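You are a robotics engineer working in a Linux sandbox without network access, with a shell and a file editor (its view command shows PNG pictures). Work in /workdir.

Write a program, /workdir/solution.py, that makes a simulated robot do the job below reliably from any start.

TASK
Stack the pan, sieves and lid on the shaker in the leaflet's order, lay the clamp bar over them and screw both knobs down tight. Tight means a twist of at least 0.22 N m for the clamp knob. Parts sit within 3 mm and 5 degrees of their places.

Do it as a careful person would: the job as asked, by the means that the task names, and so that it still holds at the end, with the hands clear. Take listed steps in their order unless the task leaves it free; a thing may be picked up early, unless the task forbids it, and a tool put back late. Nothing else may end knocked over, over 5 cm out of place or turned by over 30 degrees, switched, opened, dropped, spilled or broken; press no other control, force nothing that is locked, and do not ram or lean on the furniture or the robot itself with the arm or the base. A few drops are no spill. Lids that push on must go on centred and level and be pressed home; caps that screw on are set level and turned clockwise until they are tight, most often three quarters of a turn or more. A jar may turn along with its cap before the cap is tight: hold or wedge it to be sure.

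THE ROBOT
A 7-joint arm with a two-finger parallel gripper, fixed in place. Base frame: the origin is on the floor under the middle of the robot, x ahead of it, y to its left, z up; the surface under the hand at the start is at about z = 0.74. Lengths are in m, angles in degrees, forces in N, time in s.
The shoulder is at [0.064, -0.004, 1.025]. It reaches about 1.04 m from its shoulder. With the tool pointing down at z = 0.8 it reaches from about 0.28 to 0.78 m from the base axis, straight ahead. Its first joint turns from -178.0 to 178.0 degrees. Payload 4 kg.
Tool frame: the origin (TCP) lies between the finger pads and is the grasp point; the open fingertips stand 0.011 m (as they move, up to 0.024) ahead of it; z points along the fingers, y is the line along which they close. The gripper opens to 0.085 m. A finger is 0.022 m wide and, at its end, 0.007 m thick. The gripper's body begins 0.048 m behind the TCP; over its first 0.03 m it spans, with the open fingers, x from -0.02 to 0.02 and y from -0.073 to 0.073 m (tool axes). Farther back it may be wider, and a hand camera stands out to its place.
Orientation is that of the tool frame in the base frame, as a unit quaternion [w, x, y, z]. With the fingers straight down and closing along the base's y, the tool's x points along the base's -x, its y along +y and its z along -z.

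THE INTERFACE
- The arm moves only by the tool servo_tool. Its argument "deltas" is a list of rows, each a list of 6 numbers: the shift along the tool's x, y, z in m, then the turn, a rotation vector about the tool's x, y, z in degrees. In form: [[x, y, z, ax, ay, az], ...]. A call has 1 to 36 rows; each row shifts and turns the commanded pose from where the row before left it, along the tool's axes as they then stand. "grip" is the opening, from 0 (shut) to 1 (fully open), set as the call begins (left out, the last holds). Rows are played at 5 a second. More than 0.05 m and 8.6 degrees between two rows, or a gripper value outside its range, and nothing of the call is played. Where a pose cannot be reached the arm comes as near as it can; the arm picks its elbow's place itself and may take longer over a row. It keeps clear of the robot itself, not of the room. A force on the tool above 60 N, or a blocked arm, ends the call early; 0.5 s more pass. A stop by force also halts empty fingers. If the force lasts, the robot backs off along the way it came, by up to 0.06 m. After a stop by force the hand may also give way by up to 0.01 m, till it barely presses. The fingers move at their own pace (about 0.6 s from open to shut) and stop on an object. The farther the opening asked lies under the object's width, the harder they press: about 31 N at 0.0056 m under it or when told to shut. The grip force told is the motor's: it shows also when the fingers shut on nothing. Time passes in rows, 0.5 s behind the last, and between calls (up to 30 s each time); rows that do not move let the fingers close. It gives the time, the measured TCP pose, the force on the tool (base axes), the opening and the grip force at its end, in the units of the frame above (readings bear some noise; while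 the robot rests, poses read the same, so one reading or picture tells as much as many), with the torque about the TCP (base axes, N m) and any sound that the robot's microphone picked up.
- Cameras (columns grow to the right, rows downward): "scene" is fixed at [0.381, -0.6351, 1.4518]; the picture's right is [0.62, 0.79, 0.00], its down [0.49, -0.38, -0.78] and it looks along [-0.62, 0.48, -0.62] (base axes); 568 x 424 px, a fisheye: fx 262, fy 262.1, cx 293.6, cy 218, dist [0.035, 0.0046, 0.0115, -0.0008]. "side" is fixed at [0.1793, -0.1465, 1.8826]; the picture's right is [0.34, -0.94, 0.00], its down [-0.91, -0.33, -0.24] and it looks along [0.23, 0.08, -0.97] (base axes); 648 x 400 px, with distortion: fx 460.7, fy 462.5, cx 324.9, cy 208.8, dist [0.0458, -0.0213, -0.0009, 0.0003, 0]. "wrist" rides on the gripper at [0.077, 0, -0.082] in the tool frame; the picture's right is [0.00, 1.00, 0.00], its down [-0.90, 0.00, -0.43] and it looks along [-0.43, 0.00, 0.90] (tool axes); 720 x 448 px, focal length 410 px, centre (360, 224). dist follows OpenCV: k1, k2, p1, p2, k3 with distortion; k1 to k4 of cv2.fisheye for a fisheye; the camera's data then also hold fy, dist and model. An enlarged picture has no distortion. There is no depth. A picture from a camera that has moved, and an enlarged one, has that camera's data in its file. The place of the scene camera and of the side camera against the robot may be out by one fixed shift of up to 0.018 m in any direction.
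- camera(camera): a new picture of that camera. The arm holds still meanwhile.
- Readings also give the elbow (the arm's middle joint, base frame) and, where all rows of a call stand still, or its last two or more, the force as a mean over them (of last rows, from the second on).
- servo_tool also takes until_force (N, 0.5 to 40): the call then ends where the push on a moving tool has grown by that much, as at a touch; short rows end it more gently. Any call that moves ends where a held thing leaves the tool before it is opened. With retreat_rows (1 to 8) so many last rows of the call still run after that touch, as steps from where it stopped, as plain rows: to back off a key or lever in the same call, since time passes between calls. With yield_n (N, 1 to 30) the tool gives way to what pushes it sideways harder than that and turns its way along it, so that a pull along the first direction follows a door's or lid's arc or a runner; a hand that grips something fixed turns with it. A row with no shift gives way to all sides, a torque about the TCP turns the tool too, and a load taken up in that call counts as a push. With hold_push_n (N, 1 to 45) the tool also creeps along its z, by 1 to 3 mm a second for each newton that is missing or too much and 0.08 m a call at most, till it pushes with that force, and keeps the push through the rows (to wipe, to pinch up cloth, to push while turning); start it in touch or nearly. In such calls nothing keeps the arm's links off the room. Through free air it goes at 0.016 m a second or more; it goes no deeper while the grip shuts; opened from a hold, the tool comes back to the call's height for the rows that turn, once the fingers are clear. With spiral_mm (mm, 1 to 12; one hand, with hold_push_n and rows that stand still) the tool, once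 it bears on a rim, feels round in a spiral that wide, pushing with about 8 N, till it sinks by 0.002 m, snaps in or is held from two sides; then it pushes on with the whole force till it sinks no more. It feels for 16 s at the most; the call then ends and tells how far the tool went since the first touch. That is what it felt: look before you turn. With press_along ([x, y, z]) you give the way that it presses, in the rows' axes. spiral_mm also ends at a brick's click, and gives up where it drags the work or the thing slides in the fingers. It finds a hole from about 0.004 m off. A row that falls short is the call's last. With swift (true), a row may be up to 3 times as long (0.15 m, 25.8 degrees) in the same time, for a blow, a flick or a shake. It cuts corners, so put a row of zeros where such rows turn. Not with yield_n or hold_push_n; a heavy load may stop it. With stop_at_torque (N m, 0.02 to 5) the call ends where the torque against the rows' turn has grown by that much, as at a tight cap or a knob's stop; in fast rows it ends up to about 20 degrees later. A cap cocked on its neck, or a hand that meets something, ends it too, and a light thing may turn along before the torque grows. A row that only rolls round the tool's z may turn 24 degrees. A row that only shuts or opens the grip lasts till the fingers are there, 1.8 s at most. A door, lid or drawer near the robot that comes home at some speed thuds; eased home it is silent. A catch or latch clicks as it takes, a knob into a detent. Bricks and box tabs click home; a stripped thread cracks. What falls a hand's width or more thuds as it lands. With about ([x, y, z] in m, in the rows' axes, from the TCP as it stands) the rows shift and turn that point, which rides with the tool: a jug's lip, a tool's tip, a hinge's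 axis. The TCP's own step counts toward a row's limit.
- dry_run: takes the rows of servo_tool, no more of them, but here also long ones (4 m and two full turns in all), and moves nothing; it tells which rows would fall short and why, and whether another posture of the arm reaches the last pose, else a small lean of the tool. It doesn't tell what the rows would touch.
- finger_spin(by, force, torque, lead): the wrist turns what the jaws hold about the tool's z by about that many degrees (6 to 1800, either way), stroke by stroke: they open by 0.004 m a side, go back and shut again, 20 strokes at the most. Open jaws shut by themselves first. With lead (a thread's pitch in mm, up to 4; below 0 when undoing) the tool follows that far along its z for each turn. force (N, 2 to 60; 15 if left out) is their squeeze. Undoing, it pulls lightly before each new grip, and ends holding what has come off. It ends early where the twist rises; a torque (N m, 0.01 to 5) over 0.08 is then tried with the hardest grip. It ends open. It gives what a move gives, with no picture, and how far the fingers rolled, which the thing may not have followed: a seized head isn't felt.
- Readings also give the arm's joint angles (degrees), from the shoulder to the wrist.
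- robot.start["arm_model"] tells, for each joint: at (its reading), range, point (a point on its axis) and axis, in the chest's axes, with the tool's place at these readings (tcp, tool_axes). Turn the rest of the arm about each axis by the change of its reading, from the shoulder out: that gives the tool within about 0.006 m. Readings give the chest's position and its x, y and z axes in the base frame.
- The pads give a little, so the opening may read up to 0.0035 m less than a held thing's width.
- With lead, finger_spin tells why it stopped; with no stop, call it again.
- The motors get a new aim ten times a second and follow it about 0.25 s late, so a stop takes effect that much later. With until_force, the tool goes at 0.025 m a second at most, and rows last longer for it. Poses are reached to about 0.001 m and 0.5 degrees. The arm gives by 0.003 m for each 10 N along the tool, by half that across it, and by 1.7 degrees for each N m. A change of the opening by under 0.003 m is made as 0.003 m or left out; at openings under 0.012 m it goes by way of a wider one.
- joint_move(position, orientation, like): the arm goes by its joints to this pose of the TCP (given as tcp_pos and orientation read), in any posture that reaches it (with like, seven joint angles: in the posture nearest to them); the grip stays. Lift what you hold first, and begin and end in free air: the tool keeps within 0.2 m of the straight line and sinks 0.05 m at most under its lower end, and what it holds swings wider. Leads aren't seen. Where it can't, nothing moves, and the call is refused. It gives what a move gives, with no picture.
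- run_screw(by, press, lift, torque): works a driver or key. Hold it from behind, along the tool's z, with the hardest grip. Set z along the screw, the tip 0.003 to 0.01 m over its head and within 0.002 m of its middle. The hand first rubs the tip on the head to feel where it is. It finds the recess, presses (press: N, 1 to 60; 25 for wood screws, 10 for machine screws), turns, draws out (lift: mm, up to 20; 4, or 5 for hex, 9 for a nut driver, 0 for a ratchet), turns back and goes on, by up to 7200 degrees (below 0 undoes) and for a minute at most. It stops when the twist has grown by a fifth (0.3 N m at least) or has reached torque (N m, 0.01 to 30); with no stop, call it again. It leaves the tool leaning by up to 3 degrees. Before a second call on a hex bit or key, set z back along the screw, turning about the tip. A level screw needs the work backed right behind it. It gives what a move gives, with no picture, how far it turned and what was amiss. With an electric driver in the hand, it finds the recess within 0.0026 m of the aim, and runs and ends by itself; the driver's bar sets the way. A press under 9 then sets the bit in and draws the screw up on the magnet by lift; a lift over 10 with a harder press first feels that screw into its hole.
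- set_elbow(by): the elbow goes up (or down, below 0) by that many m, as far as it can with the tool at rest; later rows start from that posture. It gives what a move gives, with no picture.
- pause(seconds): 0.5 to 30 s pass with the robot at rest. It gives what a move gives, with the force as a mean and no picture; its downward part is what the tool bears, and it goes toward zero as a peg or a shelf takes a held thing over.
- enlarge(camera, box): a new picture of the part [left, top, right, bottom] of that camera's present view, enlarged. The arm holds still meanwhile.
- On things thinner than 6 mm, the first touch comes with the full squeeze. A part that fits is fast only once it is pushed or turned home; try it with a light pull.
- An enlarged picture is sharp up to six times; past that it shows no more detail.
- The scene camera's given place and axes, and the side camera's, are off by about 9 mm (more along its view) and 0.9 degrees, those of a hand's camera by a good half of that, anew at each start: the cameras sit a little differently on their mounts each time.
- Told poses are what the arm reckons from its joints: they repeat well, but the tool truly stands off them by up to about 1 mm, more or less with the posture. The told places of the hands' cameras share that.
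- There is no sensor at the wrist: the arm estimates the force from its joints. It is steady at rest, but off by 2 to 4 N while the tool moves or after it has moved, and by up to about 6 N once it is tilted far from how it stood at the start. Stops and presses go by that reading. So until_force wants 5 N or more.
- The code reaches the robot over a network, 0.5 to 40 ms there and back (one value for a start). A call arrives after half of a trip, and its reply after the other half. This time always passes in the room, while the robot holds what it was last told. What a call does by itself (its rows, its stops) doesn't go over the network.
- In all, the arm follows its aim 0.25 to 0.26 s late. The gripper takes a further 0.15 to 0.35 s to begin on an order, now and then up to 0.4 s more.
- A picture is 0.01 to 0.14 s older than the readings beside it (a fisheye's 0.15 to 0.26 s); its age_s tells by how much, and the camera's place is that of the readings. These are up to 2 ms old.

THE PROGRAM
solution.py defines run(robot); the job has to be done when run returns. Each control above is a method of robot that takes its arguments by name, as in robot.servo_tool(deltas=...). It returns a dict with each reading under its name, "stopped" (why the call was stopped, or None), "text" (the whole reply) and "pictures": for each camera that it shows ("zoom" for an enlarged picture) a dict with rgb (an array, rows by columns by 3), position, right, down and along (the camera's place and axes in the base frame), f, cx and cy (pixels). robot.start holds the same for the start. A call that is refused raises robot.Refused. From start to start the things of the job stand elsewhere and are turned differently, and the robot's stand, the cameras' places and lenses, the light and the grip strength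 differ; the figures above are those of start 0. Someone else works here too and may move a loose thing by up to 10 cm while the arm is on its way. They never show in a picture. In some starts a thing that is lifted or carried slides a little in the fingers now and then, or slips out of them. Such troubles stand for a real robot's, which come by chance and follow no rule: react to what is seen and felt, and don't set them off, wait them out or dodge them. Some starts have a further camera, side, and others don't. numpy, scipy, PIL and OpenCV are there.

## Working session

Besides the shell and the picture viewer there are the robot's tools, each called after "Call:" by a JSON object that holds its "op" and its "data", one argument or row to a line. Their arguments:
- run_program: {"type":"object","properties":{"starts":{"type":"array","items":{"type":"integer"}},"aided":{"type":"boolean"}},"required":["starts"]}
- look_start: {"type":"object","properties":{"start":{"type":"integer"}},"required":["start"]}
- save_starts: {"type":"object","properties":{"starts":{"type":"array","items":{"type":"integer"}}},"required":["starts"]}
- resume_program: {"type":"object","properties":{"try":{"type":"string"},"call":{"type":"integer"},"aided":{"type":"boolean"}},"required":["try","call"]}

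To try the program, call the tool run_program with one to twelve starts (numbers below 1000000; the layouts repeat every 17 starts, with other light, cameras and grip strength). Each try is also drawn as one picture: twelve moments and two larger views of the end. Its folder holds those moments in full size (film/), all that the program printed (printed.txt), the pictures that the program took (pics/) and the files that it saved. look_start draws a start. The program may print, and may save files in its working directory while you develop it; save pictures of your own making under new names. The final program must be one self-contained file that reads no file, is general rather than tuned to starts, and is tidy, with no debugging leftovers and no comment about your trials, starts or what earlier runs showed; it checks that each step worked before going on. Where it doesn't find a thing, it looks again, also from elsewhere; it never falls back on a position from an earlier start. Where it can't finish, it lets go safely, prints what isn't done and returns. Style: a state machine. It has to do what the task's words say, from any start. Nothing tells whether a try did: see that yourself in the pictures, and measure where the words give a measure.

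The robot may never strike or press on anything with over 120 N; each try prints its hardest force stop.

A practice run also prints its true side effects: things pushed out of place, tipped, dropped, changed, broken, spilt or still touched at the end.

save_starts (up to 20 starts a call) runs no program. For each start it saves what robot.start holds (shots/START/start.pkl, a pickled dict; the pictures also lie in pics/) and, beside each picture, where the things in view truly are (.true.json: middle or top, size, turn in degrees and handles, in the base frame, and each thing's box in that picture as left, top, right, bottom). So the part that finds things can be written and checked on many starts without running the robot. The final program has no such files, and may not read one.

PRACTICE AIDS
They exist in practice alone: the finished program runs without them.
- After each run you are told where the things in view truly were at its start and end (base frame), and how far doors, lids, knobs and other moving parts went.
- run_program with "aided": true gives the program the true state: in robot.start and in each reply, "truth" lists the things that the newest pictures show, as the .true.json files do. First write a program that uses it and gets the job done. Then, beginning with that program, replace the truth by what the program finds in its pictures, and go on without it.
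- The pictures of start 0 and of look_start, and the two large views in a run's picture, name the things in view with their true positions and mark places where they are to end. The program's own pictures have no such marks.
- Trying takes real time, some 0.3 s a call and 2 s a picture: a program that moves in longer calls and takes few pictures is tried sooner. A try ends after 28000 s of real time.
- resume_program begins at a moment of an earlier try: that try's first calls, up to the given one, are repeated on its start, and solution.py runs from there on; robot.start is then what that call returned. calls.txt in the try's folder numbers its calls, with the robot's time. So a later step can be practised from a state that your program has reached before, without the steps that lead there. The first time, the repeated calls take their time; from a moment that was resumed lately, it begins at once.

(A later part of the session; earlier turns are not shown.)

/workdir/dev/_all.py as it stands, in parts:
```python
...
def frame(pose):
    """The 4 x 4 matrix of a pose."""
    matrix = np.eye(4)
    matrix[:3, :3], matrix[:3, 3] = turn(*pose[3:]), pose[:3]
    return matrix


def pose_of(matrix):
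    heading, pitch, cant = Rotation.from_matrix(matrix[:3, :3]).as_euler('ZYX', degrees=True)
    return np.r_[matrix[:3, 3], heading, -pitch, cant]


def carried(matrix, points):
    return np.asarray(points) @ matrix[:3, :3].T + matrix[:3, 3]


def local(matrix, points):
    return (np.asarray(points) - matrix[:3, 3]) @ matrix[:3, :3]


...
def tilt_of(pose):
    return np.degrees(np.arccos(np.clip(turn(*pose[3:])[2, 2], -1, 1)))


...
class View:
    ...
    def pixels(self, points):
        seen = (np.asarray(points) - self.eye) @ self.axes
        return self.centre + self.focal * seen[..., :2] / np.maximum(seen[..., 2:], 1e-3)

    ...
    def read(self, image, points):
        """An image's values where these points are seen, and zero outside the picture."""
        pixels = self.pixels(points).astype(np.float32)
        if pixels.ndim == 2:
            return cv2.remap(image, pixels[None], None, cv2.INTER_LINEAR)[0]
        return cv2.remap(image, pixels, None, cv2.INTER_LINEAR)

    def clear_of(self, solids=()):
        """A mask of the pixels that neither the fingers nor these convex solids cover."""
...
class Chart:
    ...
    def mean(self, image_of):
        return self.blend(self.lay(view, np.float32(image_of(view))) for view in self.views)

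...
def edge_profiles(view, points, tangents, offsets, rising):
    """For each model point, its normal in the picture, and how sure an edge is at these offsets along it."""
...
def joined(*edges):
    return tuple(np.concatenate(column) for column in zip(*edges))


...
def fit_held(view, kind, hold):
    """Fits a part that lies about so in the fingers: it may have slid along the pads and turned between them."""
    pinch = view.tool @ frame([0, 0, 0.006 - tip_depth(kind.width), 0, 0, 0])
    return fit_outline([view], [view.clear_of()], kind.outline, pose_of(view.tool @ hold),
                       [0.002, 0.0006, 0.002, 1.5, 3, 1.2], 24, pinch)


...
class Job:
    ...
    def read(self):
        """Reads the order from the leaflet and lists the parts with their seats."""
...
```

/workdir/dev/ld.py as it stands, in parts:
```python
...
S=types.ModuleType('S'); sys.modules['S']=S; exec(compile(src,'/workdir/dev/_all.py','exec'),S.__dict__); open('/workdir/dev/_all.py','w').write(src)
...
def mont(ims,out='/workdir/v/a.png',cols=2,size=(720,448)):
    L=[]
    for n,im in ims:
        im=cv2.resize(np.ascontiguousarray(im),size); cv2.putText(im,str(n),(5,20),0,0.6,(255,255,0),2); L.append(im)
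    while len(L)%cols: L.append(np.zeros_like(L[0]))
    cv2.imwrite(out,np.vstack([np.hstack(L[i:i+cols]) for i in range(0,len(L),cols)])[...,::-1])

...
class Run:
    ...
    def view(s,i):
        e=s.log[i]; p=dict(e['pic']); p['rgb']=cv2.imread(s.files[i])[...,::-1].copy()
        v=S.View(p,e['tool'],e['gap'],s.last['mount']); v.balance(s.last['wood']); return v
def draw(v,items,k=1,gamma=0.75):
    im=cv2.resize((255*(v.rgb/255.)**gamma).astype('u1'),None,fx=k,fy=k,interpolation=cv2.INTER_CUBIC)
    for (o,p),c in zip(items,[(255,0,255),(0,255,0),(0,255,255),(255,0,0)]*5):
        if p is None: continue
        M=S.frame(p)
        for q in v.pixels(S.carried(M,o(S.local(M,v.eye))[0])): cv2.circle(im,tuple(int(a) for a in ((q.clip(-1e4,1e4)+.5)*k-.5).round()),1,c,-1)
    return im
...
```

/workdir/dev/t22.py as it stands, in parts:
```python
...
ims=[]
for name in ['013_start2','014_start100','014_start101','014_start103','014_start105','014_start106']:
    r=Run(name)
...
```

View /workdir/v/a.png

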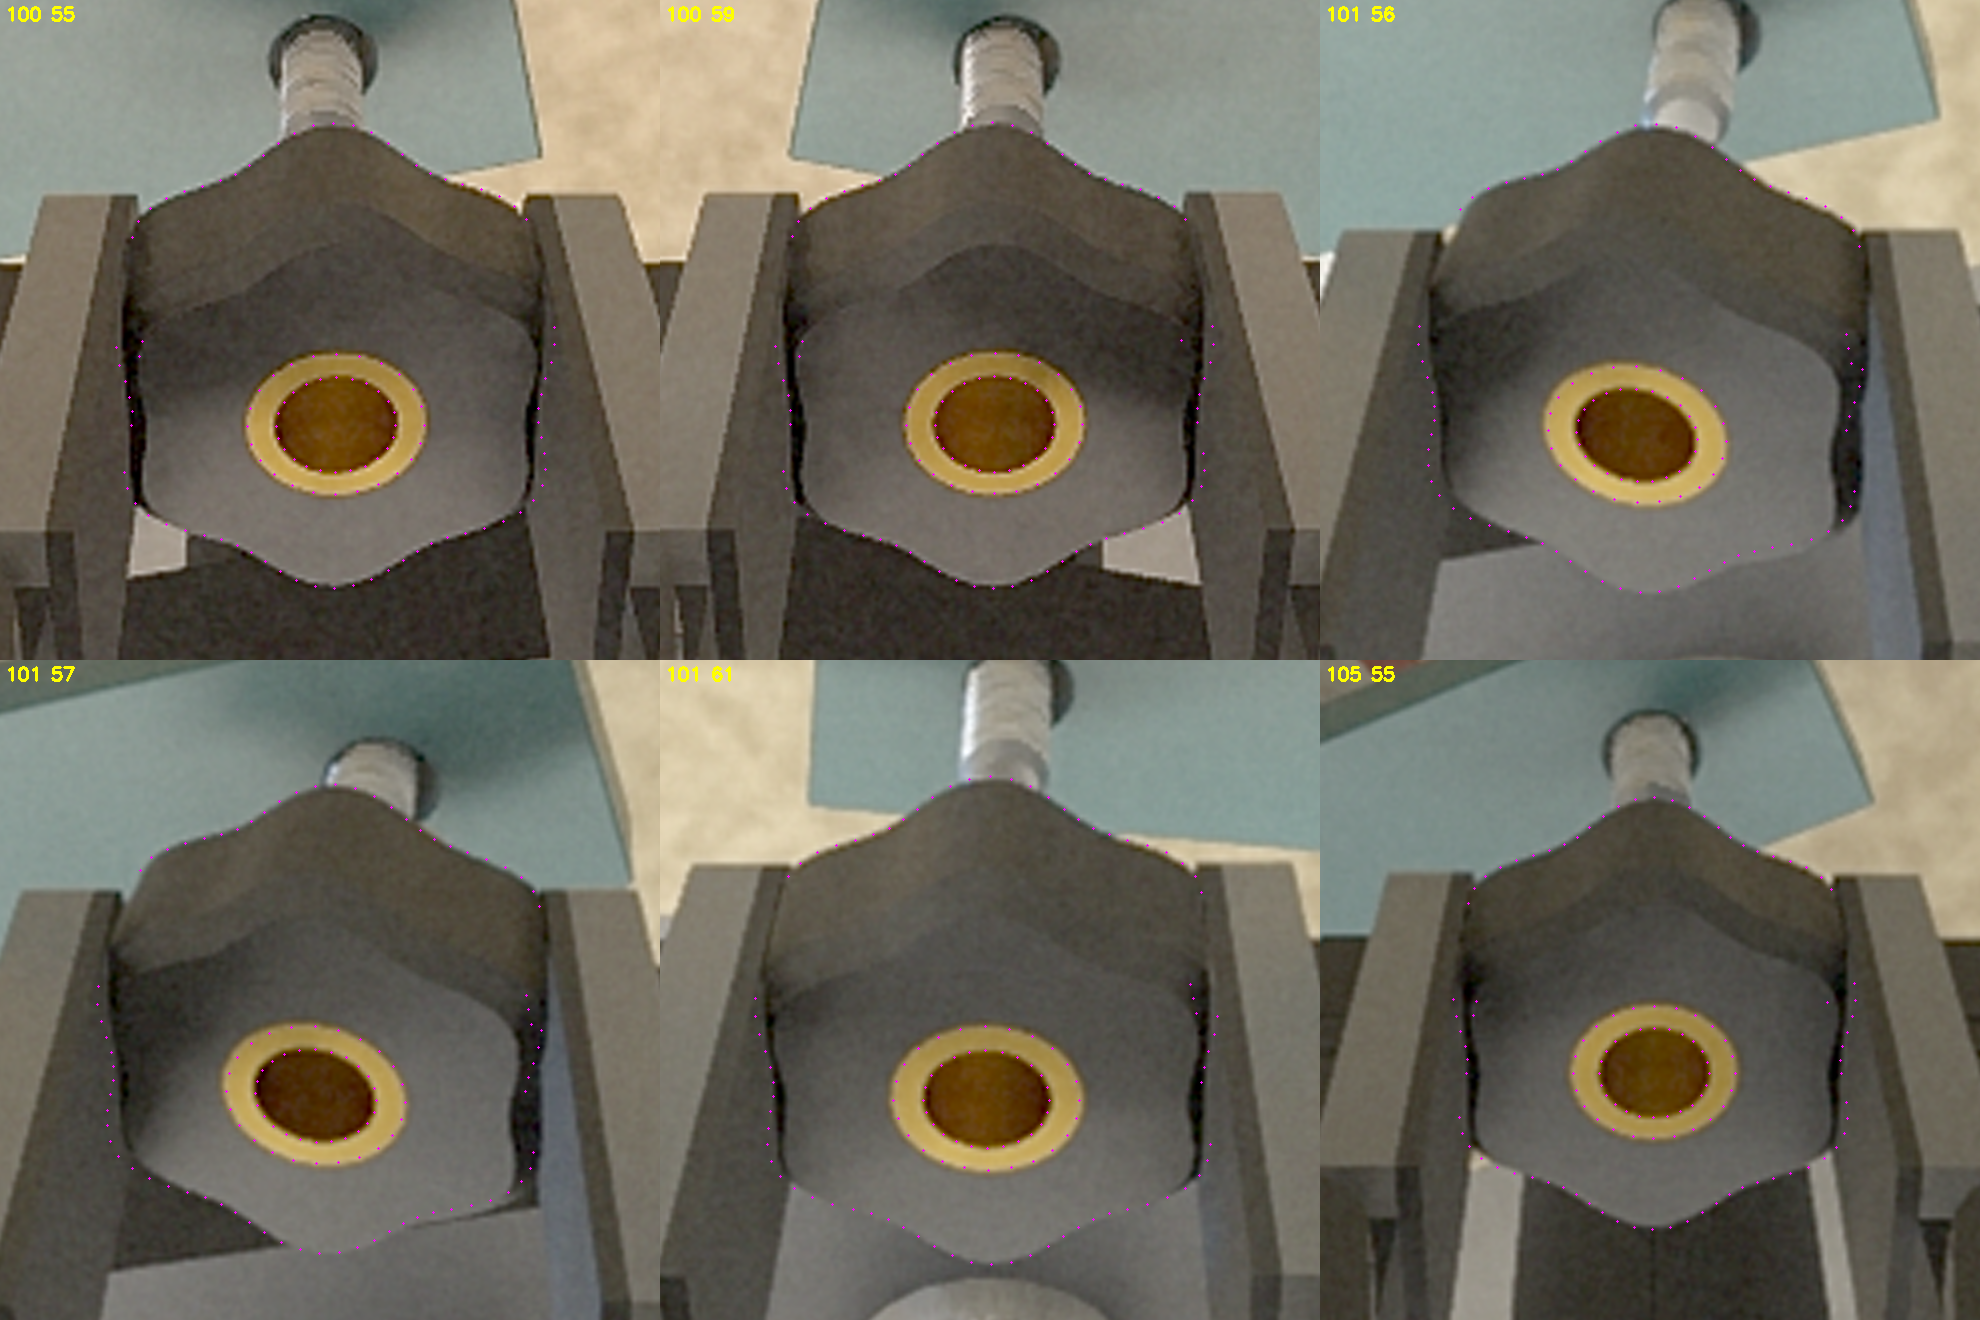

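```bash
cd /workdir/dev && cat > t23.py <<'EOF'
from ld import *
pairs=[]
for name in ['013_start2','014_start100','014_start101','014_start103','014_start105','014_start106']:
    r=Run(name)
    for i,e in enumerate(r.log):
        if e['part']=='knob' and e['state']=='PICK':
            pose=[p for n,p,s,pl in e['parts'] if n=='knob' and not pl][0]
            G=S.frame(pose)@np.linalg.inv(e['hold'])
            if abs(S.pose_of(G)[5])>2 or e['hold'][2,3]<-0.0315: continue
            v0,v1=r.view(i-1),r.view(i); p1,s=S.fit_held(v1,S.KNOB,e['hold'])
            pairs.append((name,v0,v1,pose,G,S.pose_of(np.linalg.inv(v1.tool)@S.frame(p1))))
    if name=='014_start100': print([t for t in r.log[-1]['truth'] if 'knob' in t['name']])
print(len(pairs))
ang=np.radians(np.arange(0,360,4.)); out=np.stack([np.cos(ang),np.sin(ang),0*ang],1); fw=np.cross(S.UP,out)
def lobed(R,L,z):
    rad=R+L*np.cos(6*ang)[:,None]; T=rad*fw-6*L*np.sin(6*ang)[:,None]*out; return rad*out+[0,0,z],T/np.linalg.norm(T,axis=1,keepdims=True)
def feats(d): return [lobed(d[0],d[1],d[2]),lobed(d[3],d[4],d[5]),lobed(d[6],0,d[7]),lobed(d[8],0,d[9])]
d=np.array([15.7,1.2,8,15.2,1.2,20.8,4.2,21.3,6.2,21.3])/1000
X=np.array([[*p[3][:2],p[3][3],0,0,0,0] for p in pairs])   # x y heading | dy dheading lean cant
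def poses(k,x):
    n,v0,v1,pose,G,h=pairs[k]; P0=np.r_[x[:2],pose[2],x[2],0,0]; H=S.pose_of(np.linalg.inv(G)@S.frame(P0))
    H1=np.r_[H[0],h[1]+x[3],H[2],h[3]+x[4],H[4]+x[5],H[5]+x[6]]
    return S.frame(P0),v1.tool@S.frame(H1)
off=0.25*np.arange(-40,41)
for it,reach in enumerate((0,2.5,2,1.5,1.5)):
    ms=[]
    for k,p in enumerate(pairs):
        for j,(v,M) in enumerate(zip(p[1:3],poses(k,X[k]))):
            if it==0 and j==1: M=v.tool@S.frame(p[5])
            eye=S.local(M,v.eye); mask=v.clear_of()
            for a,(P,T) in enumerate(feats(d)):
                fac=((eye-P)*np.cross(T,S.UP)).sum(1)/np.linalg.norm((eye-P)[:,:2],axis=1)
                ok=(fac>0.35) if a==0 else (fac<-0.35) if a==1 else np.ones(len(P),bool)
                W=S.carried(M,P); ok&=v.read(mask,W)>0.9
                nn,pr=S.edge_profiles(v,W,T@M[:3,:3].T,off,False); pr=pr*(np.abs(off)<=(reach or 2))
                ok&=pr.max(1)>0.5; e=v.pixels(W)+nn*off[pr.argmax(1)][:,None]
                ms.append((k,j,a,v,np.flatnonzero(ok),e[ok],nn[ok]))
    def res(x,split=False):
        F=feats(x[:10]); Xs=x[10:].reshape(-1,7); Ms=[poses(k,Xs[k]) for k in range(len(pairs))]
        L=[((v.pixels(S.carried(Ms[k][j],F[a][0][ix]))-e)*nn).sum(1) for k,j,a,v,ix,e,nn in ms]
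        if split: return L
        return np.r_[np.concatenate(L),Xs[:,5:].ravel()*1.0]
    x=S.least_squares(res,np.r_[d,X.ravel()],loss='soft_l1',f_scale=0.3,x_scale='jac',max_nfev=15).x; d=x[:10]; X=x[10:].reshape(-1,7)
    print((d*1000).round(2))
L=res(x,True)
for k,p in enumerate(pairs): print(p[0],((X[k,:2]-p[3][:2])@p[4][:2,:2]*1000).round(2),X[k,4:].round(1),[round(float(np.median(l)),2) for l in L[8*k:8*k+8]])
EOF
python3 t23.py; cd ..; cat runs/013*/out.txt runs/014*/out.txt | awk '/^SEAT/{n=$2} /seat err/{print n, $0}' | grep -v knob | tr -d '[]' | awk '{k=($1=="pan"||$1=="lid"||$1=="bar")?$1:"sieve"; z[k]=z[k]" "$6} END{for(k in z) print k, z[k]}'; sed -n '/^LOCATE yellow/,+22p' runs/014_start102/out.txt | head -24 | cut -c1-200; grep -B6 -A22 '#58 ' runs/014_start106/out.txt | cut -c1-200
```

```text
[{'name': 'clamp knob', 'centre': [0.49, -0.075, 0.973], 'size': [0.034, 0.029, 0.021], 'yaw': -135.0, 'tilt': 0, 'foot_top_z': [0.963, 0.984]}, {'name': 'clamp knob', 'centre': [0.49, 0.075, 0.973], 'size': [0.034, 0.029, 0.021], 'yaw': 51.0, 'tilt': 0, 'foot_top_z': [0.963, 0.984]}]
9
[15.8   1.01 10.63 15.69  1.01 20.31  4.09 22.46  6.17 22.47]
[15.83  1.01 10.56 15.76  0.97 20.01  4.1  22.35  6.18 22.35]
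[15.82  1.   10.56 15.76  0.97 20.02  4.1  22.35  6.18 22.35]
[15.83  1.   10.56 15.77  0.97 19.98  4.1  22.34  6.18 22.34]
[15.82  1.   10.52 15.78  0.97 19.96  4.1  22.33  6.19 22.33]
013_start2 [ 0.51 -0.05] [-0.2 -0.3  1.6] [-0.01, 0.21, -0.0, -0.01, 0.01, -0.61, 0.25, -0.5]
013_start2 [ 0.46 -0.05] [ 0.1 -0.8  0.2] [0.01, 0.23, -0.0, -0.01, -0.0, -0.22, 0.25, -0.27]
014_start100 [0.5  0.01] [-0.3  0.3  1.2] [0.23, 0.23, -0.0, -0.01, 0.48, -0.22, 0.25, -0.24]
014_start100 [0.42 0.02] [-0.1  0.6  0.1] [0.25, -0.0, -0.24, 0.01, 0.26, 1.01, 0.49, 0.0]
014_start101 [ 0.52 -0.03] [-0.1 -0.5  0. ] [0.24, -0.01, -0.26, 0.23, -0.0, 1.34, -0.24, 0.27]
014_start103 [0.45 0.01] [-0.1 -1.1  0.1] [-0.01, 0.0, -0.23, -0.0, -0.0, -0.01, 0.25, -0.0]
014_start105 [0.55 0.  ] [ 0.6 -0.1  1.5] [0.0, 0.21, -0.48, 0.22, -0.28, -0.9, -0.27, -0.03]
014_start105 [ 0.45 -0.04] [ 0.3  0.1 -0.7] [-0.16, -0.06, -0.01, -0.01, -0.24, -0.51, 0.25, -0.01]
014_start106 [0.42 0.02] [-0.4 -0.4  0.5] [0.01, -0.02, -0.74, 0.48, -0.49, 0.51, 0.0, 0.22]
sieve  -0.6 -0.6 -0.4 -0.3 -0.7 -1. 0.1 0.2 -0.1 -0.1 -0.1 -0.3 -0. -0.1 -0.3 0.2 -0.2 -0.1 -0.1 0.3 -0.6 -0.1 -0.4 -0.3 -0.6 -0.8 -0.5 -0.7 -0.9 -0.1 -0.5 -1. -0.9 -1.2 -0.7 -0.4 -0.3 -0.7 -0.4 -0.8 -0.7 -0.6 -1. -0.3 -0.6
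pan  -0.1 -0. 0.3 -0.6 -0.3 -0.7 -0.6
lid  -0.5 0.2 0.5 0.2 0.6 0.1
bar  -0.9 0.4 -0. -0.6 -0.5 -0.7
LOCATE yellow sieve
   #118 servo 4 {'grip': 0.23529411764705882} t245 [428.2 -94.4 943.5 -83.5   0.6  -0.1] g19.9 [1.2 0.8 2.2] [-144  -54  -80  106  -53   88  -10]  
   #119 servo 6  t248 [ 428.1  -93.9 1040.2  -83.5    0.6   -0.1] g19.9 [ 0.4  1.5 -0.3] [-143  -48  -73   94  -46   99  -16]  
   #120 servo 14  t251 [ 236.5 -265.8 1040.4  -49.6   -0.2    0.1] g19.9 [0.9 2.4 2.7] [-170  -24  -84  103  -24   80   41]  
   #121 servo 10  t252 [ 236.  -265.7  966.2  -49.4    0.1   -0.5] g19.9 [ 1.  -0.4  1.4] [-176  -33  -87  114  -34   72   52]  
   #122 pic 28
  found yellow sieve[ 264.7 -240.4    0. ]s0.87d0.24 knob[271.9 -98.4   6.4]s0.83d0.00
   #123 servo 7  t254 [ 237.  -265.6  964.4  -49.4    0.1   -0.5] g19.9 [0.9 0.  1.9] [-176  -33  -86  114  -35   72   52]  
   #124 servo 7  t255 [ 236.8 -264.9  962.1  -49.4    0.8   -0.3] g19.9 [1.2 0.6 2.6] [-175  -33  -86  115  -35   71   53]  
   #125 pic 29
  found yellow sieve[ 264.6 -240.2    0. ]s0.87d0.25 knob[271.9 -97.9   7.2]s0.82d0.00
   #126 servo 7  t257 [ 238.  -265.6  960.3  -49.4    0.8   -0.4] g19.9 [ 0.1 -1.2  1.4] [-175  -34  -86  115  -36   71   54]  
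   #127 servo 7  t258 [ 238.4 -266.1  958.7  -48.9    0.9   -0.3] g19.9 [-1.4 -1.8  2.7] [-176  -34  -86  115  -36   71   54]  
   #128 pic 30
  found yellow sieve[ 264.9 -240.     0. ]s0.86d0.27 knob[272.1 -97.9   6.8]s0.81d0.00
   #129 servo 7  t259 [ 238.6 -265.9  956.   -48.9    1.3   -0.7] g19.9 [-1.5  0.3  2.2] [-175  -34  -86  115  -37   70   54]  
   #130 servo 6  t260 [ 239.6 -266.7  954.   -48.9    1.3   -0.7] g19.9 [0.1 3.2 2.9] [-176  -35  -86  116  -38   70   55]  
   #131 pic 31
  found yellow sieve[ 264.7 -240.5    0. ]s0.86d0.26 knob[272.  -98.4   7. ]s0.82d0.00
  !! RECOVER the yellow sieve does not stay in its place
RECOVER yellow sieve
   #132 servo 4 {'grip': 0.23529411764705882} t262 [ 239.5 -266.8  954.2  -48.9    1.3   -0.7] g19.9 [0.2 3.1 3.1] [-176  -35  -86  116  -38   70   55]  
   #133 servo 3  t263 [ 239.5 -266.7  954.2  -48.9    1.3   -0.7] g19.9 [0.1 3.1 3.1] [-176  -35  -86  116  -38   70   55]  
LOCATE yellow sieve
   #54 servo 5  t133 [356.9 342.8 790.9  44.   -0.    0.3] g4.0 [ 0.1  0.6 -0.2] [ 26  45 -36 103  37  44 -38]  
   #55 servo 7  t135 [356.3 342.3 855.8  44.   -0.    0.3] g4.0 [ 0.3 -0.4 -0.1] [ 22  40 -42 100  32  53 -34]  
   #56 pic 16
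  held [ -0.2 -38.4 -36.7 -44.5   0.1   0.1] -> [ -1.3 -38.5 -36.8 -44.9   0.5  -0.3] 0.77
CARRY purple sieve
   #57 servo 10  t138 [ 355.8  343.  1040.2   44.5   -0.1   -0.1] g4.0 [-0.1 -0.3 -0.9] [ 18  28 -50  81  21  81 -24]  
   #58 servo 30  t140 [ 414.8  287.3 1040.8   22.4    0.1    0.4] g0.0 [ 0.3 -0.7 -1.2] [ 11  26 -44  81  18  80 -32]  stopped in row 8: the held thing left the tool; the commanded pose is now the mea
  !! RECOVER stopped in row 8: the held thing left the tool; the commanded pose is now the measured one
RECOVER purple sieve
   #59 servo 4 {'grip': 0.23529411764705882} t142 [ 414.9  287.2 1040.8   22.4    0.1    0.4] g20.2 [ 0.5 -0.7 -1.4] [ 11  26 -44  81  18  80 -32]  
   #60 servo 3  t143 [ 414.9  287.2 1040.8   22.4    0.1    0.4] g20.2 [ 0.5 -0.8 -1.4] [ 11  26 -44  81  18  80 -32]  
CHOOSE purple sieve
LOCATE purple sieve
   #61 servo 4 {'grip': 0.23529411764705882} t144 [ 414.9  287.2 1040.8   22.4    0.1    0.4] g20.2 [ 0.5 -0.7 -1.4] [ 11  26 -44  81  18  80 -32]  
   #62 servo 10  t147 [356.6 342.1 856.   44.    0.1  -0.1] g20.2 [-0.1  0.5  0.5] [ 23  39 -41 100  32  53 -33]  
   #63 servo 3  t148 [356.6 343.6 855.4  44.5  -0.1   0. ] g20.2 [0.5 1.2 1. ] [ 23  40 -41 100  32  53 -33]  
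   #64 pic 17
  found purple sieve[426.5 250.9   0. ]s0.74d0.19
   #65 servo 6  t151 [404.  282.1 856.1  34.3   0.    0.1] g20.2 [ 0.3 -0.9 -0.1] [ 14  38 -39 102  29  51 -31]  
   #66 pic 18
  found purple sieve[426.4 250.9   0. ]s0.77d0.29 ?[537.1 248.8   0. ]s0.74d9.00
PICK purple sieve
   #67 servo 5  t154 [405.1 282.8 816.   34.3   0.    0.1] g20.2 [ 0.  -0.2  0.2] [ 15  42 -37 104  33  46 -35]  
   #68 servo 11 {'until_force': 10} t156 [404.7 281.8 775.5  34.3   0.    0.1] g20.2 [-0.9 -0.2  0.2] [ 18  46 -33 105  37  40 -37]  
   #69 servo 4 {'grip': 0.0} t158 [404.8 281.8 775.6  34.3   0.    0.1] g4.0 [-0.7 -0.3  0.4] [ 18  46 -33 105  37  40 -37]  
   #70 servo 6  t160 [404.8 283.1 791.3  34.7  -0.1  -0.1] g4.0 [ 0.9  0.4 -1.1] [ 17  44 -34 105  35  43 -36]  
   #71 servo 7  t162 [403.8 282.1 855.   34.2  -0.    0. ] g4.0 [-0.5  0.8 -0.8] [ 14  38 -40 102  30  51 -32]  
   #72 pic 19
  held [  0.5 -37.8 -35.7 -34.3  -0.   -0. ] -> [ -0.4 -38.5 -35.7 -34.5   0.2  -0.5] 0.74
```

```bash
cd /workdir/dev && cat > t24.py <<'EOF'
from ld import *
K=lambda n:{'pan':S.PAN,'lid':S.LID,'bar':S.BAR,'knob':S.KNOB}.get(n,S.SIEVE)
names=sys.argv[1:] or ['013_start2','014_start100','014_start101','014_start103','014_start105','014_start106']
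A={}
for name in names:
    r=Run(name); D={}
    for i,e in enumerate(r.log):
        if e['state']=='CARRY':
            k=K(e['part']); v=r.view(i); p,s=S.fit_held(v,k,e['hold'])
            t=min([t for t in e['truth'] if e['part'] in t['name']],key=lambda t:np.linalg.norm(t['centre']-p[:3]))
            h={'lid':0.028,'bar':0.012,'knob':0.021}.get(e['part'],0.025)
            c=S.carried(S.frame(p),[0,0,h/2]); D.setdefault(e['part'] if k in(S.LID,S.BAR,S.KNOB) else 'sieve',[]).append(np.r_[(c-t['centre'])*1000,S.tilt_of(p),t['tilt']])
    sh=r.last['shaker']; print(name,'shaker',((sh[:3]-np.r_[np.round(sh[:2]-[0.04,0],2)+[0.04,0],0.74])*1000).round(1),{k:np.mean(a,0)[:3].round(1) for k,a in D.items()})
    for k,a in D.items(): A.setdefault(k,[]).extend(a)
for k,a in A.items(): print(k,np.mean(a,0).round(2),np.std(a,0).round(2))
EOF
python3 t24.py
```

```text
013_start2 shaker [-1.2 -0.1 -0.1] {'sieve': array([-1.2,  0.7, -0.4]), 'lid': array([-1.7,  0.4,  0.5]), 'bar': array([-0.7,  0.3, -1. ]), 'knob': array([-1.8,  0.6, -1.8])}
014_start100 shaker [-0.3  0.4  0.1] {'sieve': array([-0.4,  0.3,  0.3]), 'lid': array([-2. ,  0.4,  1.3]), 'bar': array([-0.2,  0.8,  0.6]), 'knob': array([-2.1,  0.6, -1.2])}
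014_start101 shaker [-0.1  0.1 -0.3] {'sieve': array([-0.4,  0.8, -0.1]), 'lid': array([-1.5,  0.3,  1. ]), 'bar': array([ 0. ,  1.1, -0.4]), 'knob': array([-2.3,  1. , -1.9])}
014_start103 shaker [0.5 0.2 0.3] {'sieve': array([ 0. ,  0.1, -0.1]), 'lid': array([-1.1,  0.1,  0.6]), 'bar': array([-0.2,  0.7, -0.5]), 'knob': array([-1.6,  0.3, -1.4])}
014_start105 shaker [0.4 0.3 0.5] {'sieve': array([-0.1,  0.4,  0.2]), 'lid': array([-1. ,  0.3,  1.1]), 'bar': array([0.2, 0.4, 0.4]), 'knob': array([-1.7,  0.6, -1.7])}
014_start106 shaker [-0.7 -0.2 -0.1] {'sieve': array([-0.5,  0. , -0.5]), 'lid': array([-1. ,  0.4,  0.9]), 'bar': array([-0.5,  0.4, -1.2]), 'knob': array([-1.6,  0.2, -1.5])}
sieve [-0.43  0.39 -0.09  0.53  0.78] [0.5  0.53 0.43 0.42 0.58]
lid [-1.38  0.33  0.9   0.41  1.  ] [0.37 0.1  0.27 0.15 0.  ]
bar [-0.24  0.6  -0.34  0.62  1.5 ] [0.3  0.26 0.67 0.5  2.5 ]
knob [-1.88  0.61 -1.59  0.93  1.54] [0.35 0.59 0.31 0.61 1.34]
```

```bash
cd /workdir/dev && cat > t25.py <<'EOF'
from ld import *
names=['013_start2','014_start100','014_start101','014_start103','014_start105','014_start106']
what=sys.argv[1]; kind={'knob':S.KNOB,'lid':S.LID}[what]; H={'knob':0.021,'lid':0.028}[what]
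its=[]
for name in names:
    r=Run(name); sh=r.last['shaker']; o=sh[:3]-np.r_[np.round(sh[:2]-[0.04,0],2)+[0.04,0],0.74]
    for i,e in enumerate(r.log):
        if e['part']==what and e['state'] in('CARRY','PICK'):
            v=r.view(i); p,s=S.fit_held(v,kind,e['hold'])
            t=min([t for t in e['truth'] if what in t['name']],key=lambda t:np.linalg.norm(t['centre']-p[:3]))
            if t['tilt']<=1 and S.tilt_of(S.pose_of(v.tool))<2: its.append((name,v,p,np.array(t['centre'])+o,t))
print(len(its),its[0][4])
ang=np.radians(np.arange(0,360,4.)); out=np.stack([np.cos(ang),np.sin(ang),0*ang],1); fw=np.cross(S.UP,out)
def lobed(R,L,z):
    rad=R+L*np.cos(6*ang)[:,None]; T=rad*fw-6*L*np.sin(6*ang)[:,None]*out; return rad*out+[0,0,z],T/np.linalg.norm(T,axis=1,keepdims=True)
if what=='knob':
    feats=lambda d:[lobed(d[0],d[1],d[2]),lobed(d[3],d[4],d[5]),lobed(d[6],0,d[7]),lobed(d[8],0,d[9])]; sides=[1,-1,0,0]
    d=np.array([15.7,1.2,8,15.7,1.2,19.6,4.2,21.3,6.2,21.3])/1000
else:
    feats=lambda d:[lobed(d[2*i],0,d[2*i+1]) for i in range(4)]; sides=[-1,1,-1,1]
    d=np.array([39.8,8.5,40,7.5,8.5,27.5,9,8.5])/1000
nd=len(d); X=np.array([it[2] for it in its]); off=0.25*np.arange(-40,41); ms=[]
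for k,(n,v,p,c,t) in enumerate(its):
    M=S.frame(p); eye=S.local(M,v.eye); mask=v.clear_of()
    for a,(P,T) in enumerate(feats(d)):
        fac=((eye-P)*np.cross(T,S.UP)).sum(1)/np.linalg.norm((eye-P)[:,:2],axis=1); ok=fac*sides[a]>0.35 if sides[a] else np.ones(len(P),bool)
        W=S.carried(M,P); ok&=v.read(mask,W)>0.9
        nn,pr=S.edge_profiles(v,W,T@M[:3,:3].T,off,False); pr=pr*(np.abs(off)<=2.5)
        ok&=pr.max(1)>0.5; e=v.pixels(W)+nn*off[pr.argmax(1)][:,None]; ms.append((k,a,v,np.flatnonzero(ok),e[ok],nn[ok]))
def res(x,split=False):
    F=feats(x[:nd]); Xs=x[nd:].reshape(-1,6); Ms=[S.frame(p) for p in Xs]
    L=[((v.pixels(S.carried(Ms[k],F[a][0][ix]))-e)*nn).sum(1) for k,a,v,ix,e,nn in ms]
    cs=np.array([S.carried(M,[0,0,H/2])-it[3] for M,it in zip(Ms,its)])*1000
    if split: return L,cs
    return np.r_[np.concatenate(L),cs.ravel()*0.5,Xs[:,4:].ravel()*0.3,cs.mean(0)[[0,2]]*3,Xs[:,4:].mean(0)*3]
x=S.least_squares(res,np.r_[d,X.ravel()],loss='soft_l1',f_scale=0.5,x_scale='jac',max_nfev=60).x; print((x[:nd]*1000).round(2))
L,cs=res(x,True)
for k,it in enumerate(its): print(it[0],cs[k].round(1),x[nd:].reshape(-1,6)[k,4:].round(1),[(round(float(np.median(l)),2),len(l)) for l in L[4*k:4*k+4] if len(l)])
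if what=='lid':
    mont([(it[0],draw(it[1],[(S.lid_outline,it[2])],2,0.8)[100:800,300:1140]) for it in its[:4]],size=(840,700))
EOF
python3 t25.py knob; python3 t25.py lid
```

```text
17 {'name': 'clamp knob', 'centre': [0.491, -0.328, 0.832], 'size': [0.034, 0.029, 0.021], 'yaw': 86.0, 'tilt': 0, 'foot_top_z': [0.821, 0.842]}
[15.64  1.03  9.24 14.99  0.96 20.31  4.16 21.53  6.19 21.54]
013_start2 [ 0.2  0.3 -0.4] [0.1 0.5] [(0.02, 28), (-0.03, 26), (0.18, 90), (-0.11, 90)]
013_start2 [ 0.7  0.5 -0.2] [-0.2 -0.2] [(-0.01, 28), (0.03, 26), (0.18, 90), (-0.17, 90)]
013_start2 [ 0.5 -0.4 -0.4] [0.3 0.1] [(-0.01, 27), (-0.01, 27), (0.17, 90), (-0.12, 90)]
013_start2 [ 1.  -0.4  0. ] [ 0.3 -0.3] [(-0.01, 27), (-0.02, 24), (0.17, 90), (-0.14, 90)]
014_start100 [0.2 0.4 0.2] [0.8 0.1] [(-0.01, 27), (-0.01, 27), (0.16, 90), (-0.12, 90)]
014_start100 [0.1 0.4 0.4] [ 0.9 -0. ] [(0.02, 26), (0.02, 28), (0.15, 90), (-0.14, 90)]
014_start100 [0.2 0.1 0.8] [-0.3 -0. ] [(0.01, 26), (-0.05, 27), (0.14, 90), (-0.04, 90)]
014_start100 [-0.4  0.2  0.4] [0.5 1.1] [(0.04, 26), (0.05, 27), (0.12, 90), (-0.17, 90)]
014_start101 [-0.1  0.4 -0.2] [0.3 0.7] [(-0.01, 27), (0.03, 27), (-0.41, 90), (0.2, 90)]
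014_start101 [-0.   0.2  0.4] [-0.5  0.4] [(0.0, 27), (0.09, 25), (-0.16, 90), (0.04, 90)]
014_start103 [-0.7  0.1  0.2] [-0.6  0.1] [(0.02, 27), (0.07, 27), (-0.1, 90), (0.03, 90)]
014_start105 [-0.6  0.1 -0.7] [0.1 0.2] [(-0.05, 27), (-0.09, 27), (-0.19, 90), (0.22, 90)]
014_start105 [-0.2  0.3  0.1] [-0.1  0.2] [(0.01, 27), (0.04, 27), (-0.12, 90), (0.04, 90)]
014_start105 [-0.2 -0.8 -0. ] [-0.  -0.1] [(-0.06, 27), (-0.43, 27), (0.09, 90), (0.17, 90)]
014_start105 [-0.8 -0.6 -0.5] [-0.5 -0.2] [(0.05, 28), (0.09, 26), (-0.11, 90), (-0.0, 90)]
014_start106 [ 0.1  0.2 -0.5] [-0.7  0.9] [(-0.08, 26), (-0.14, 27), (-0.1, 90), (0.24, 90)]
014_start106 [ 0.6 -0.1  0.3] [-0.1 -0.7] [(-0.01, 27), (0.06, 27), (-0.23, 90), (0.07, 90)]
12 {'name': 'sieve lid', 'centre': [0.386, -0.547, 0.834], 'size': [0.08, 0.08, 0.028], 'yaw': 111.0, 'tilt': 0, 'foot_top_z': [0.82, 0.848]}
[41.04 10.6  41.1  10.06  9.38 29.37  8.88  9.49]
013_start2 [ 1.   0.3 -0.1] [-0.3 -0.1] [(-0.02, 27), (0.02, 19), (0.01, 29)]
013_start2 [ 0.4  0.1 -0.6] [0.1 0.5] [(0.08, 26), (-0.18, 19), (-0.25, 1), (0.15, 29)]
014_start100 [0.5 1.  0.6] [-0.  -0.1] [(-0.04, 23), (0.07, 20), (0.47, 1), (-0.01, 29)]
014_start100 [-0.6  0.1  0.3] [0.  0.5] [(-0.08, 25), (-0.01, 20), (0.0, 28)]
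014_start101 [-0.2  0.2  0.1] [ 0.6 -0.5] [(0.03, 26), (0.01, 21), (-0.07, 31)]
014_start101 [-0.6 -0.1 -0.2] [-0.4  0.1] [(-0.03, 25), (-0.01, 21), (-0.42, 1), (-0.08, 32)]
014_start103 [-0.8  0.2  0.4] [ 0.5 -0.1] [(0.01, 22), (-0.03, 21), (-0.03, 30)]
014_start103 [-0.2 -0.2  0. ] [-0.7  0.7] [(-0.06, 22), (-0.04, 19), (-0.03, 30)]
014_start105 [ 0.3 -0.2 -0.3] [0.2 0.2] [(-0.05, 23), (-0.01, 20), (-0.03, 31)]
014_start105 [ 0.1 -0.6  0.4] [-0.3  0.8] [(-0.01, 23), (0.01, 21), (1.27, 1), (0.12, 31)]
014_start106 [ 0.2  0.3 -0. ] [ 0.3 -0.1] [(-0.02, 25), (-0.07, 19), (-0.02, 31)]
014_start106 [ 0.4  0.4 -0.6] [-0.2  1. ] [(-0.0, 25), (-0.08, 18), (-0.21, 1), (0.04, 31)]
```

View /workdir/v/a.png

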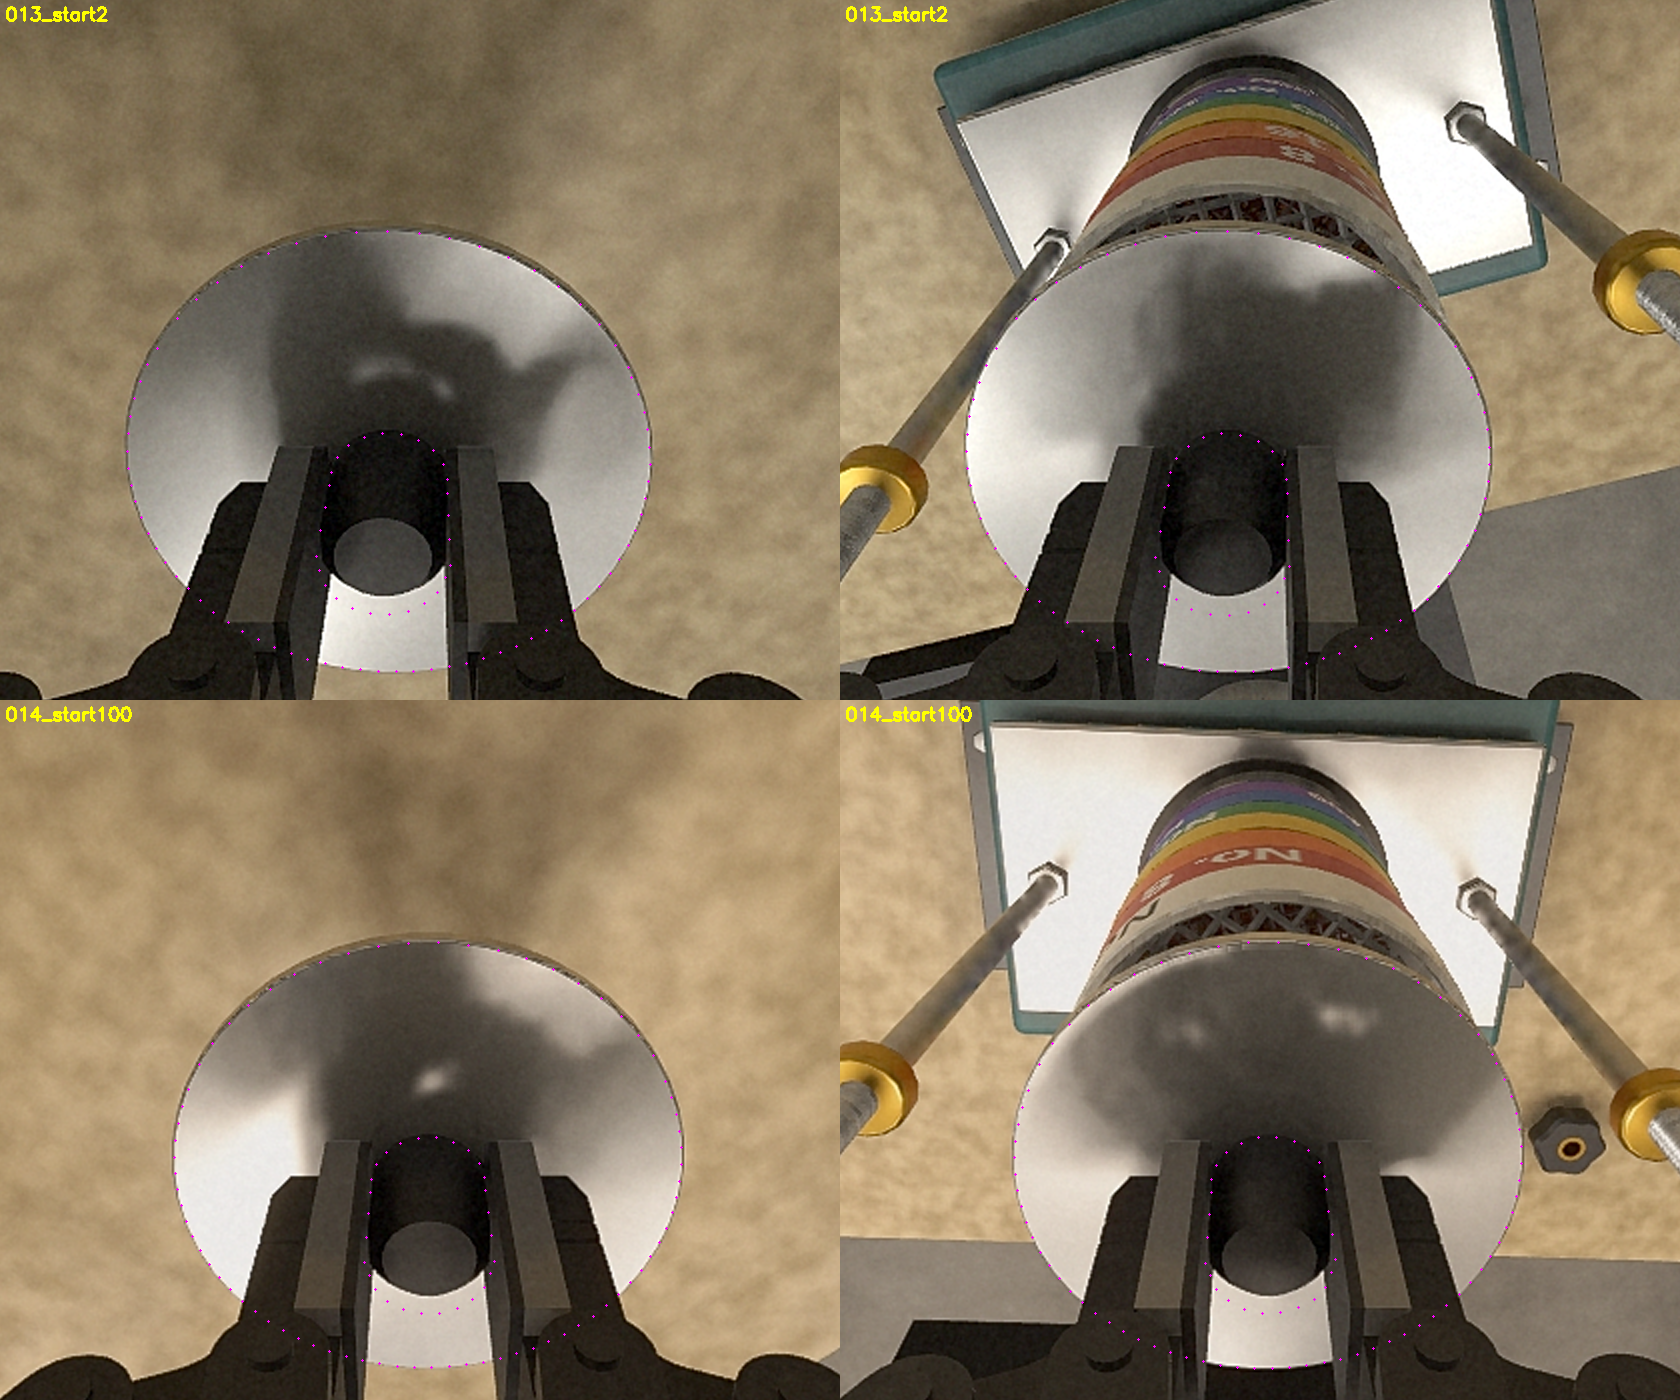

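```bash
cd /workdir/dev && python3 - <<'EOF'
s=open('t25.py').read()
s=s.replace("feats=lambda d:[lobed(d[2*i],0,d[2*i+1]) for i in range(4)]; sides=[-1,1,-1,1]","feats=lambda d:[lobed(d[2*i],0,d[2*i+1]) for i in range(4)]; sides=[0,1,0,1]")
s=s.replace("d=np.array([39.8,8.5,40,7.5,8.5,27.5,9,8.5])/1000","d=np.array([40.3,9.7,40.3,7.2,6.8,28,9,9.5])/1000")
s=s.replace("its.append((name,v,p,","its.append((name,v,p+(np.r_[v.tool[:3,:3]@[0.0009,0,-0.0009],0,0,0] if what=='lid' else 0),")
s=s.replace("pr=pr*(np.abs(off)<=2.5)","pr=pr*(np.abs(off)<=(2.5 if a<2 else 4))").replace("mask=v.clear_of()","mask=v.clear_of() if what=='knob' else cv2.dilate(v.clear_of(),np.ones((5,5)))")
s=s.replace("mont([(it[0],draw(it[1],[(S.lid_outline,it[2])],2,0.8)[100:800,300:1140]) for it in its[:4]],size=(840,700))","mont([(it[0],draw(it[1],[(lambda eye:S.joined(*feats(x)),x[nd:].reshape(-1,6)[k])],3,0.6)[400:1200,600:1560]) for k,it in list(enumerate(its))[1::3]],size=(960,800))")
open('t25.py','w').write(s)
EOF
python3 t25.py lid
```

```text
12 {'name': 'sieve lid', 'centre': [0.386, -0.547, 0.834], 'size': [0.08, 0.08, 0.028], 'yaw': 111.0, 'tilt': 0, 'foot_top_z': [0.82, 0.848]}
[40.82  9.29 40.66  6.6   6.63 28.4   8.8   9.58]
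013_start2 [ 1.   0.3 -0. ] [-0.4  0.9] [(0.15, 66), (-0.22, 19), (-0.08, 78), (-0.09, 31)]
013_start2 [ 0.9 -0.1  0.1] [-0.2  1.2] [(0.07, 66), (-0.04, 19), (-0.11, 78), (0.05, 31)]
014_start100 [0.7 0.7 1.2] [-0.5  0.6] [(0.07, 66), (-0.19, 20), (-0.07, 87), (-0.08, 31)]
014_start100 [0.3 0.2 1.6] [-1.   0.8] [(0.12, 66), (-0.32, 20), (-0.16, 82), (-0.1, 31)]
014_start101 [-1.6  1.5 -2.1] [0.1 0. ] [(0.12, 69), (0.11, 21), (-0.18, 84), (0.29, 32)]
014_start101 [-1.3  0.1 -0.9] [-1.1  0.5] [(-0.05, 69), (0.47, 21), (-0.34, 80), (0.15, 32)]
014_start103 [-1.2  0.7 -0.4] [-0.2  0.4] [(0.1, 64), (-0.08, 18), (0.08, 90), (-0.01, 31)]
014_start103 [ 0.9 -0.1  1.5] [-1.3  1.3] [(-0.04, 64), (-0.01, 19), (-0.03, 90), (-0.32, 31)]
014_start105 [-0.1  0.  -0.9] [-0.7  0.2] [(-0.07, 64), (-0.01, 18), (0.12, 90), (0.07, 32)]
014_start105 [ 0.4 -0.6  0.8] [-1.3  1. ] [(-0.16, 64), (0.61, 20), (-0.06, 90), (0.01, 32)]
014_start106 [-0.1  0.8 -0.9] [-0.5  0.2] [(0.09, 66), (-0.43, 15), (0.01, 82), (0.03, 31)]
014_start106 [0.8 0.3 0. ] [-0.8  1.3] [(0.06, 64), (-0.07, 17), (-0.14, 78), (-0.19, 31)]
```

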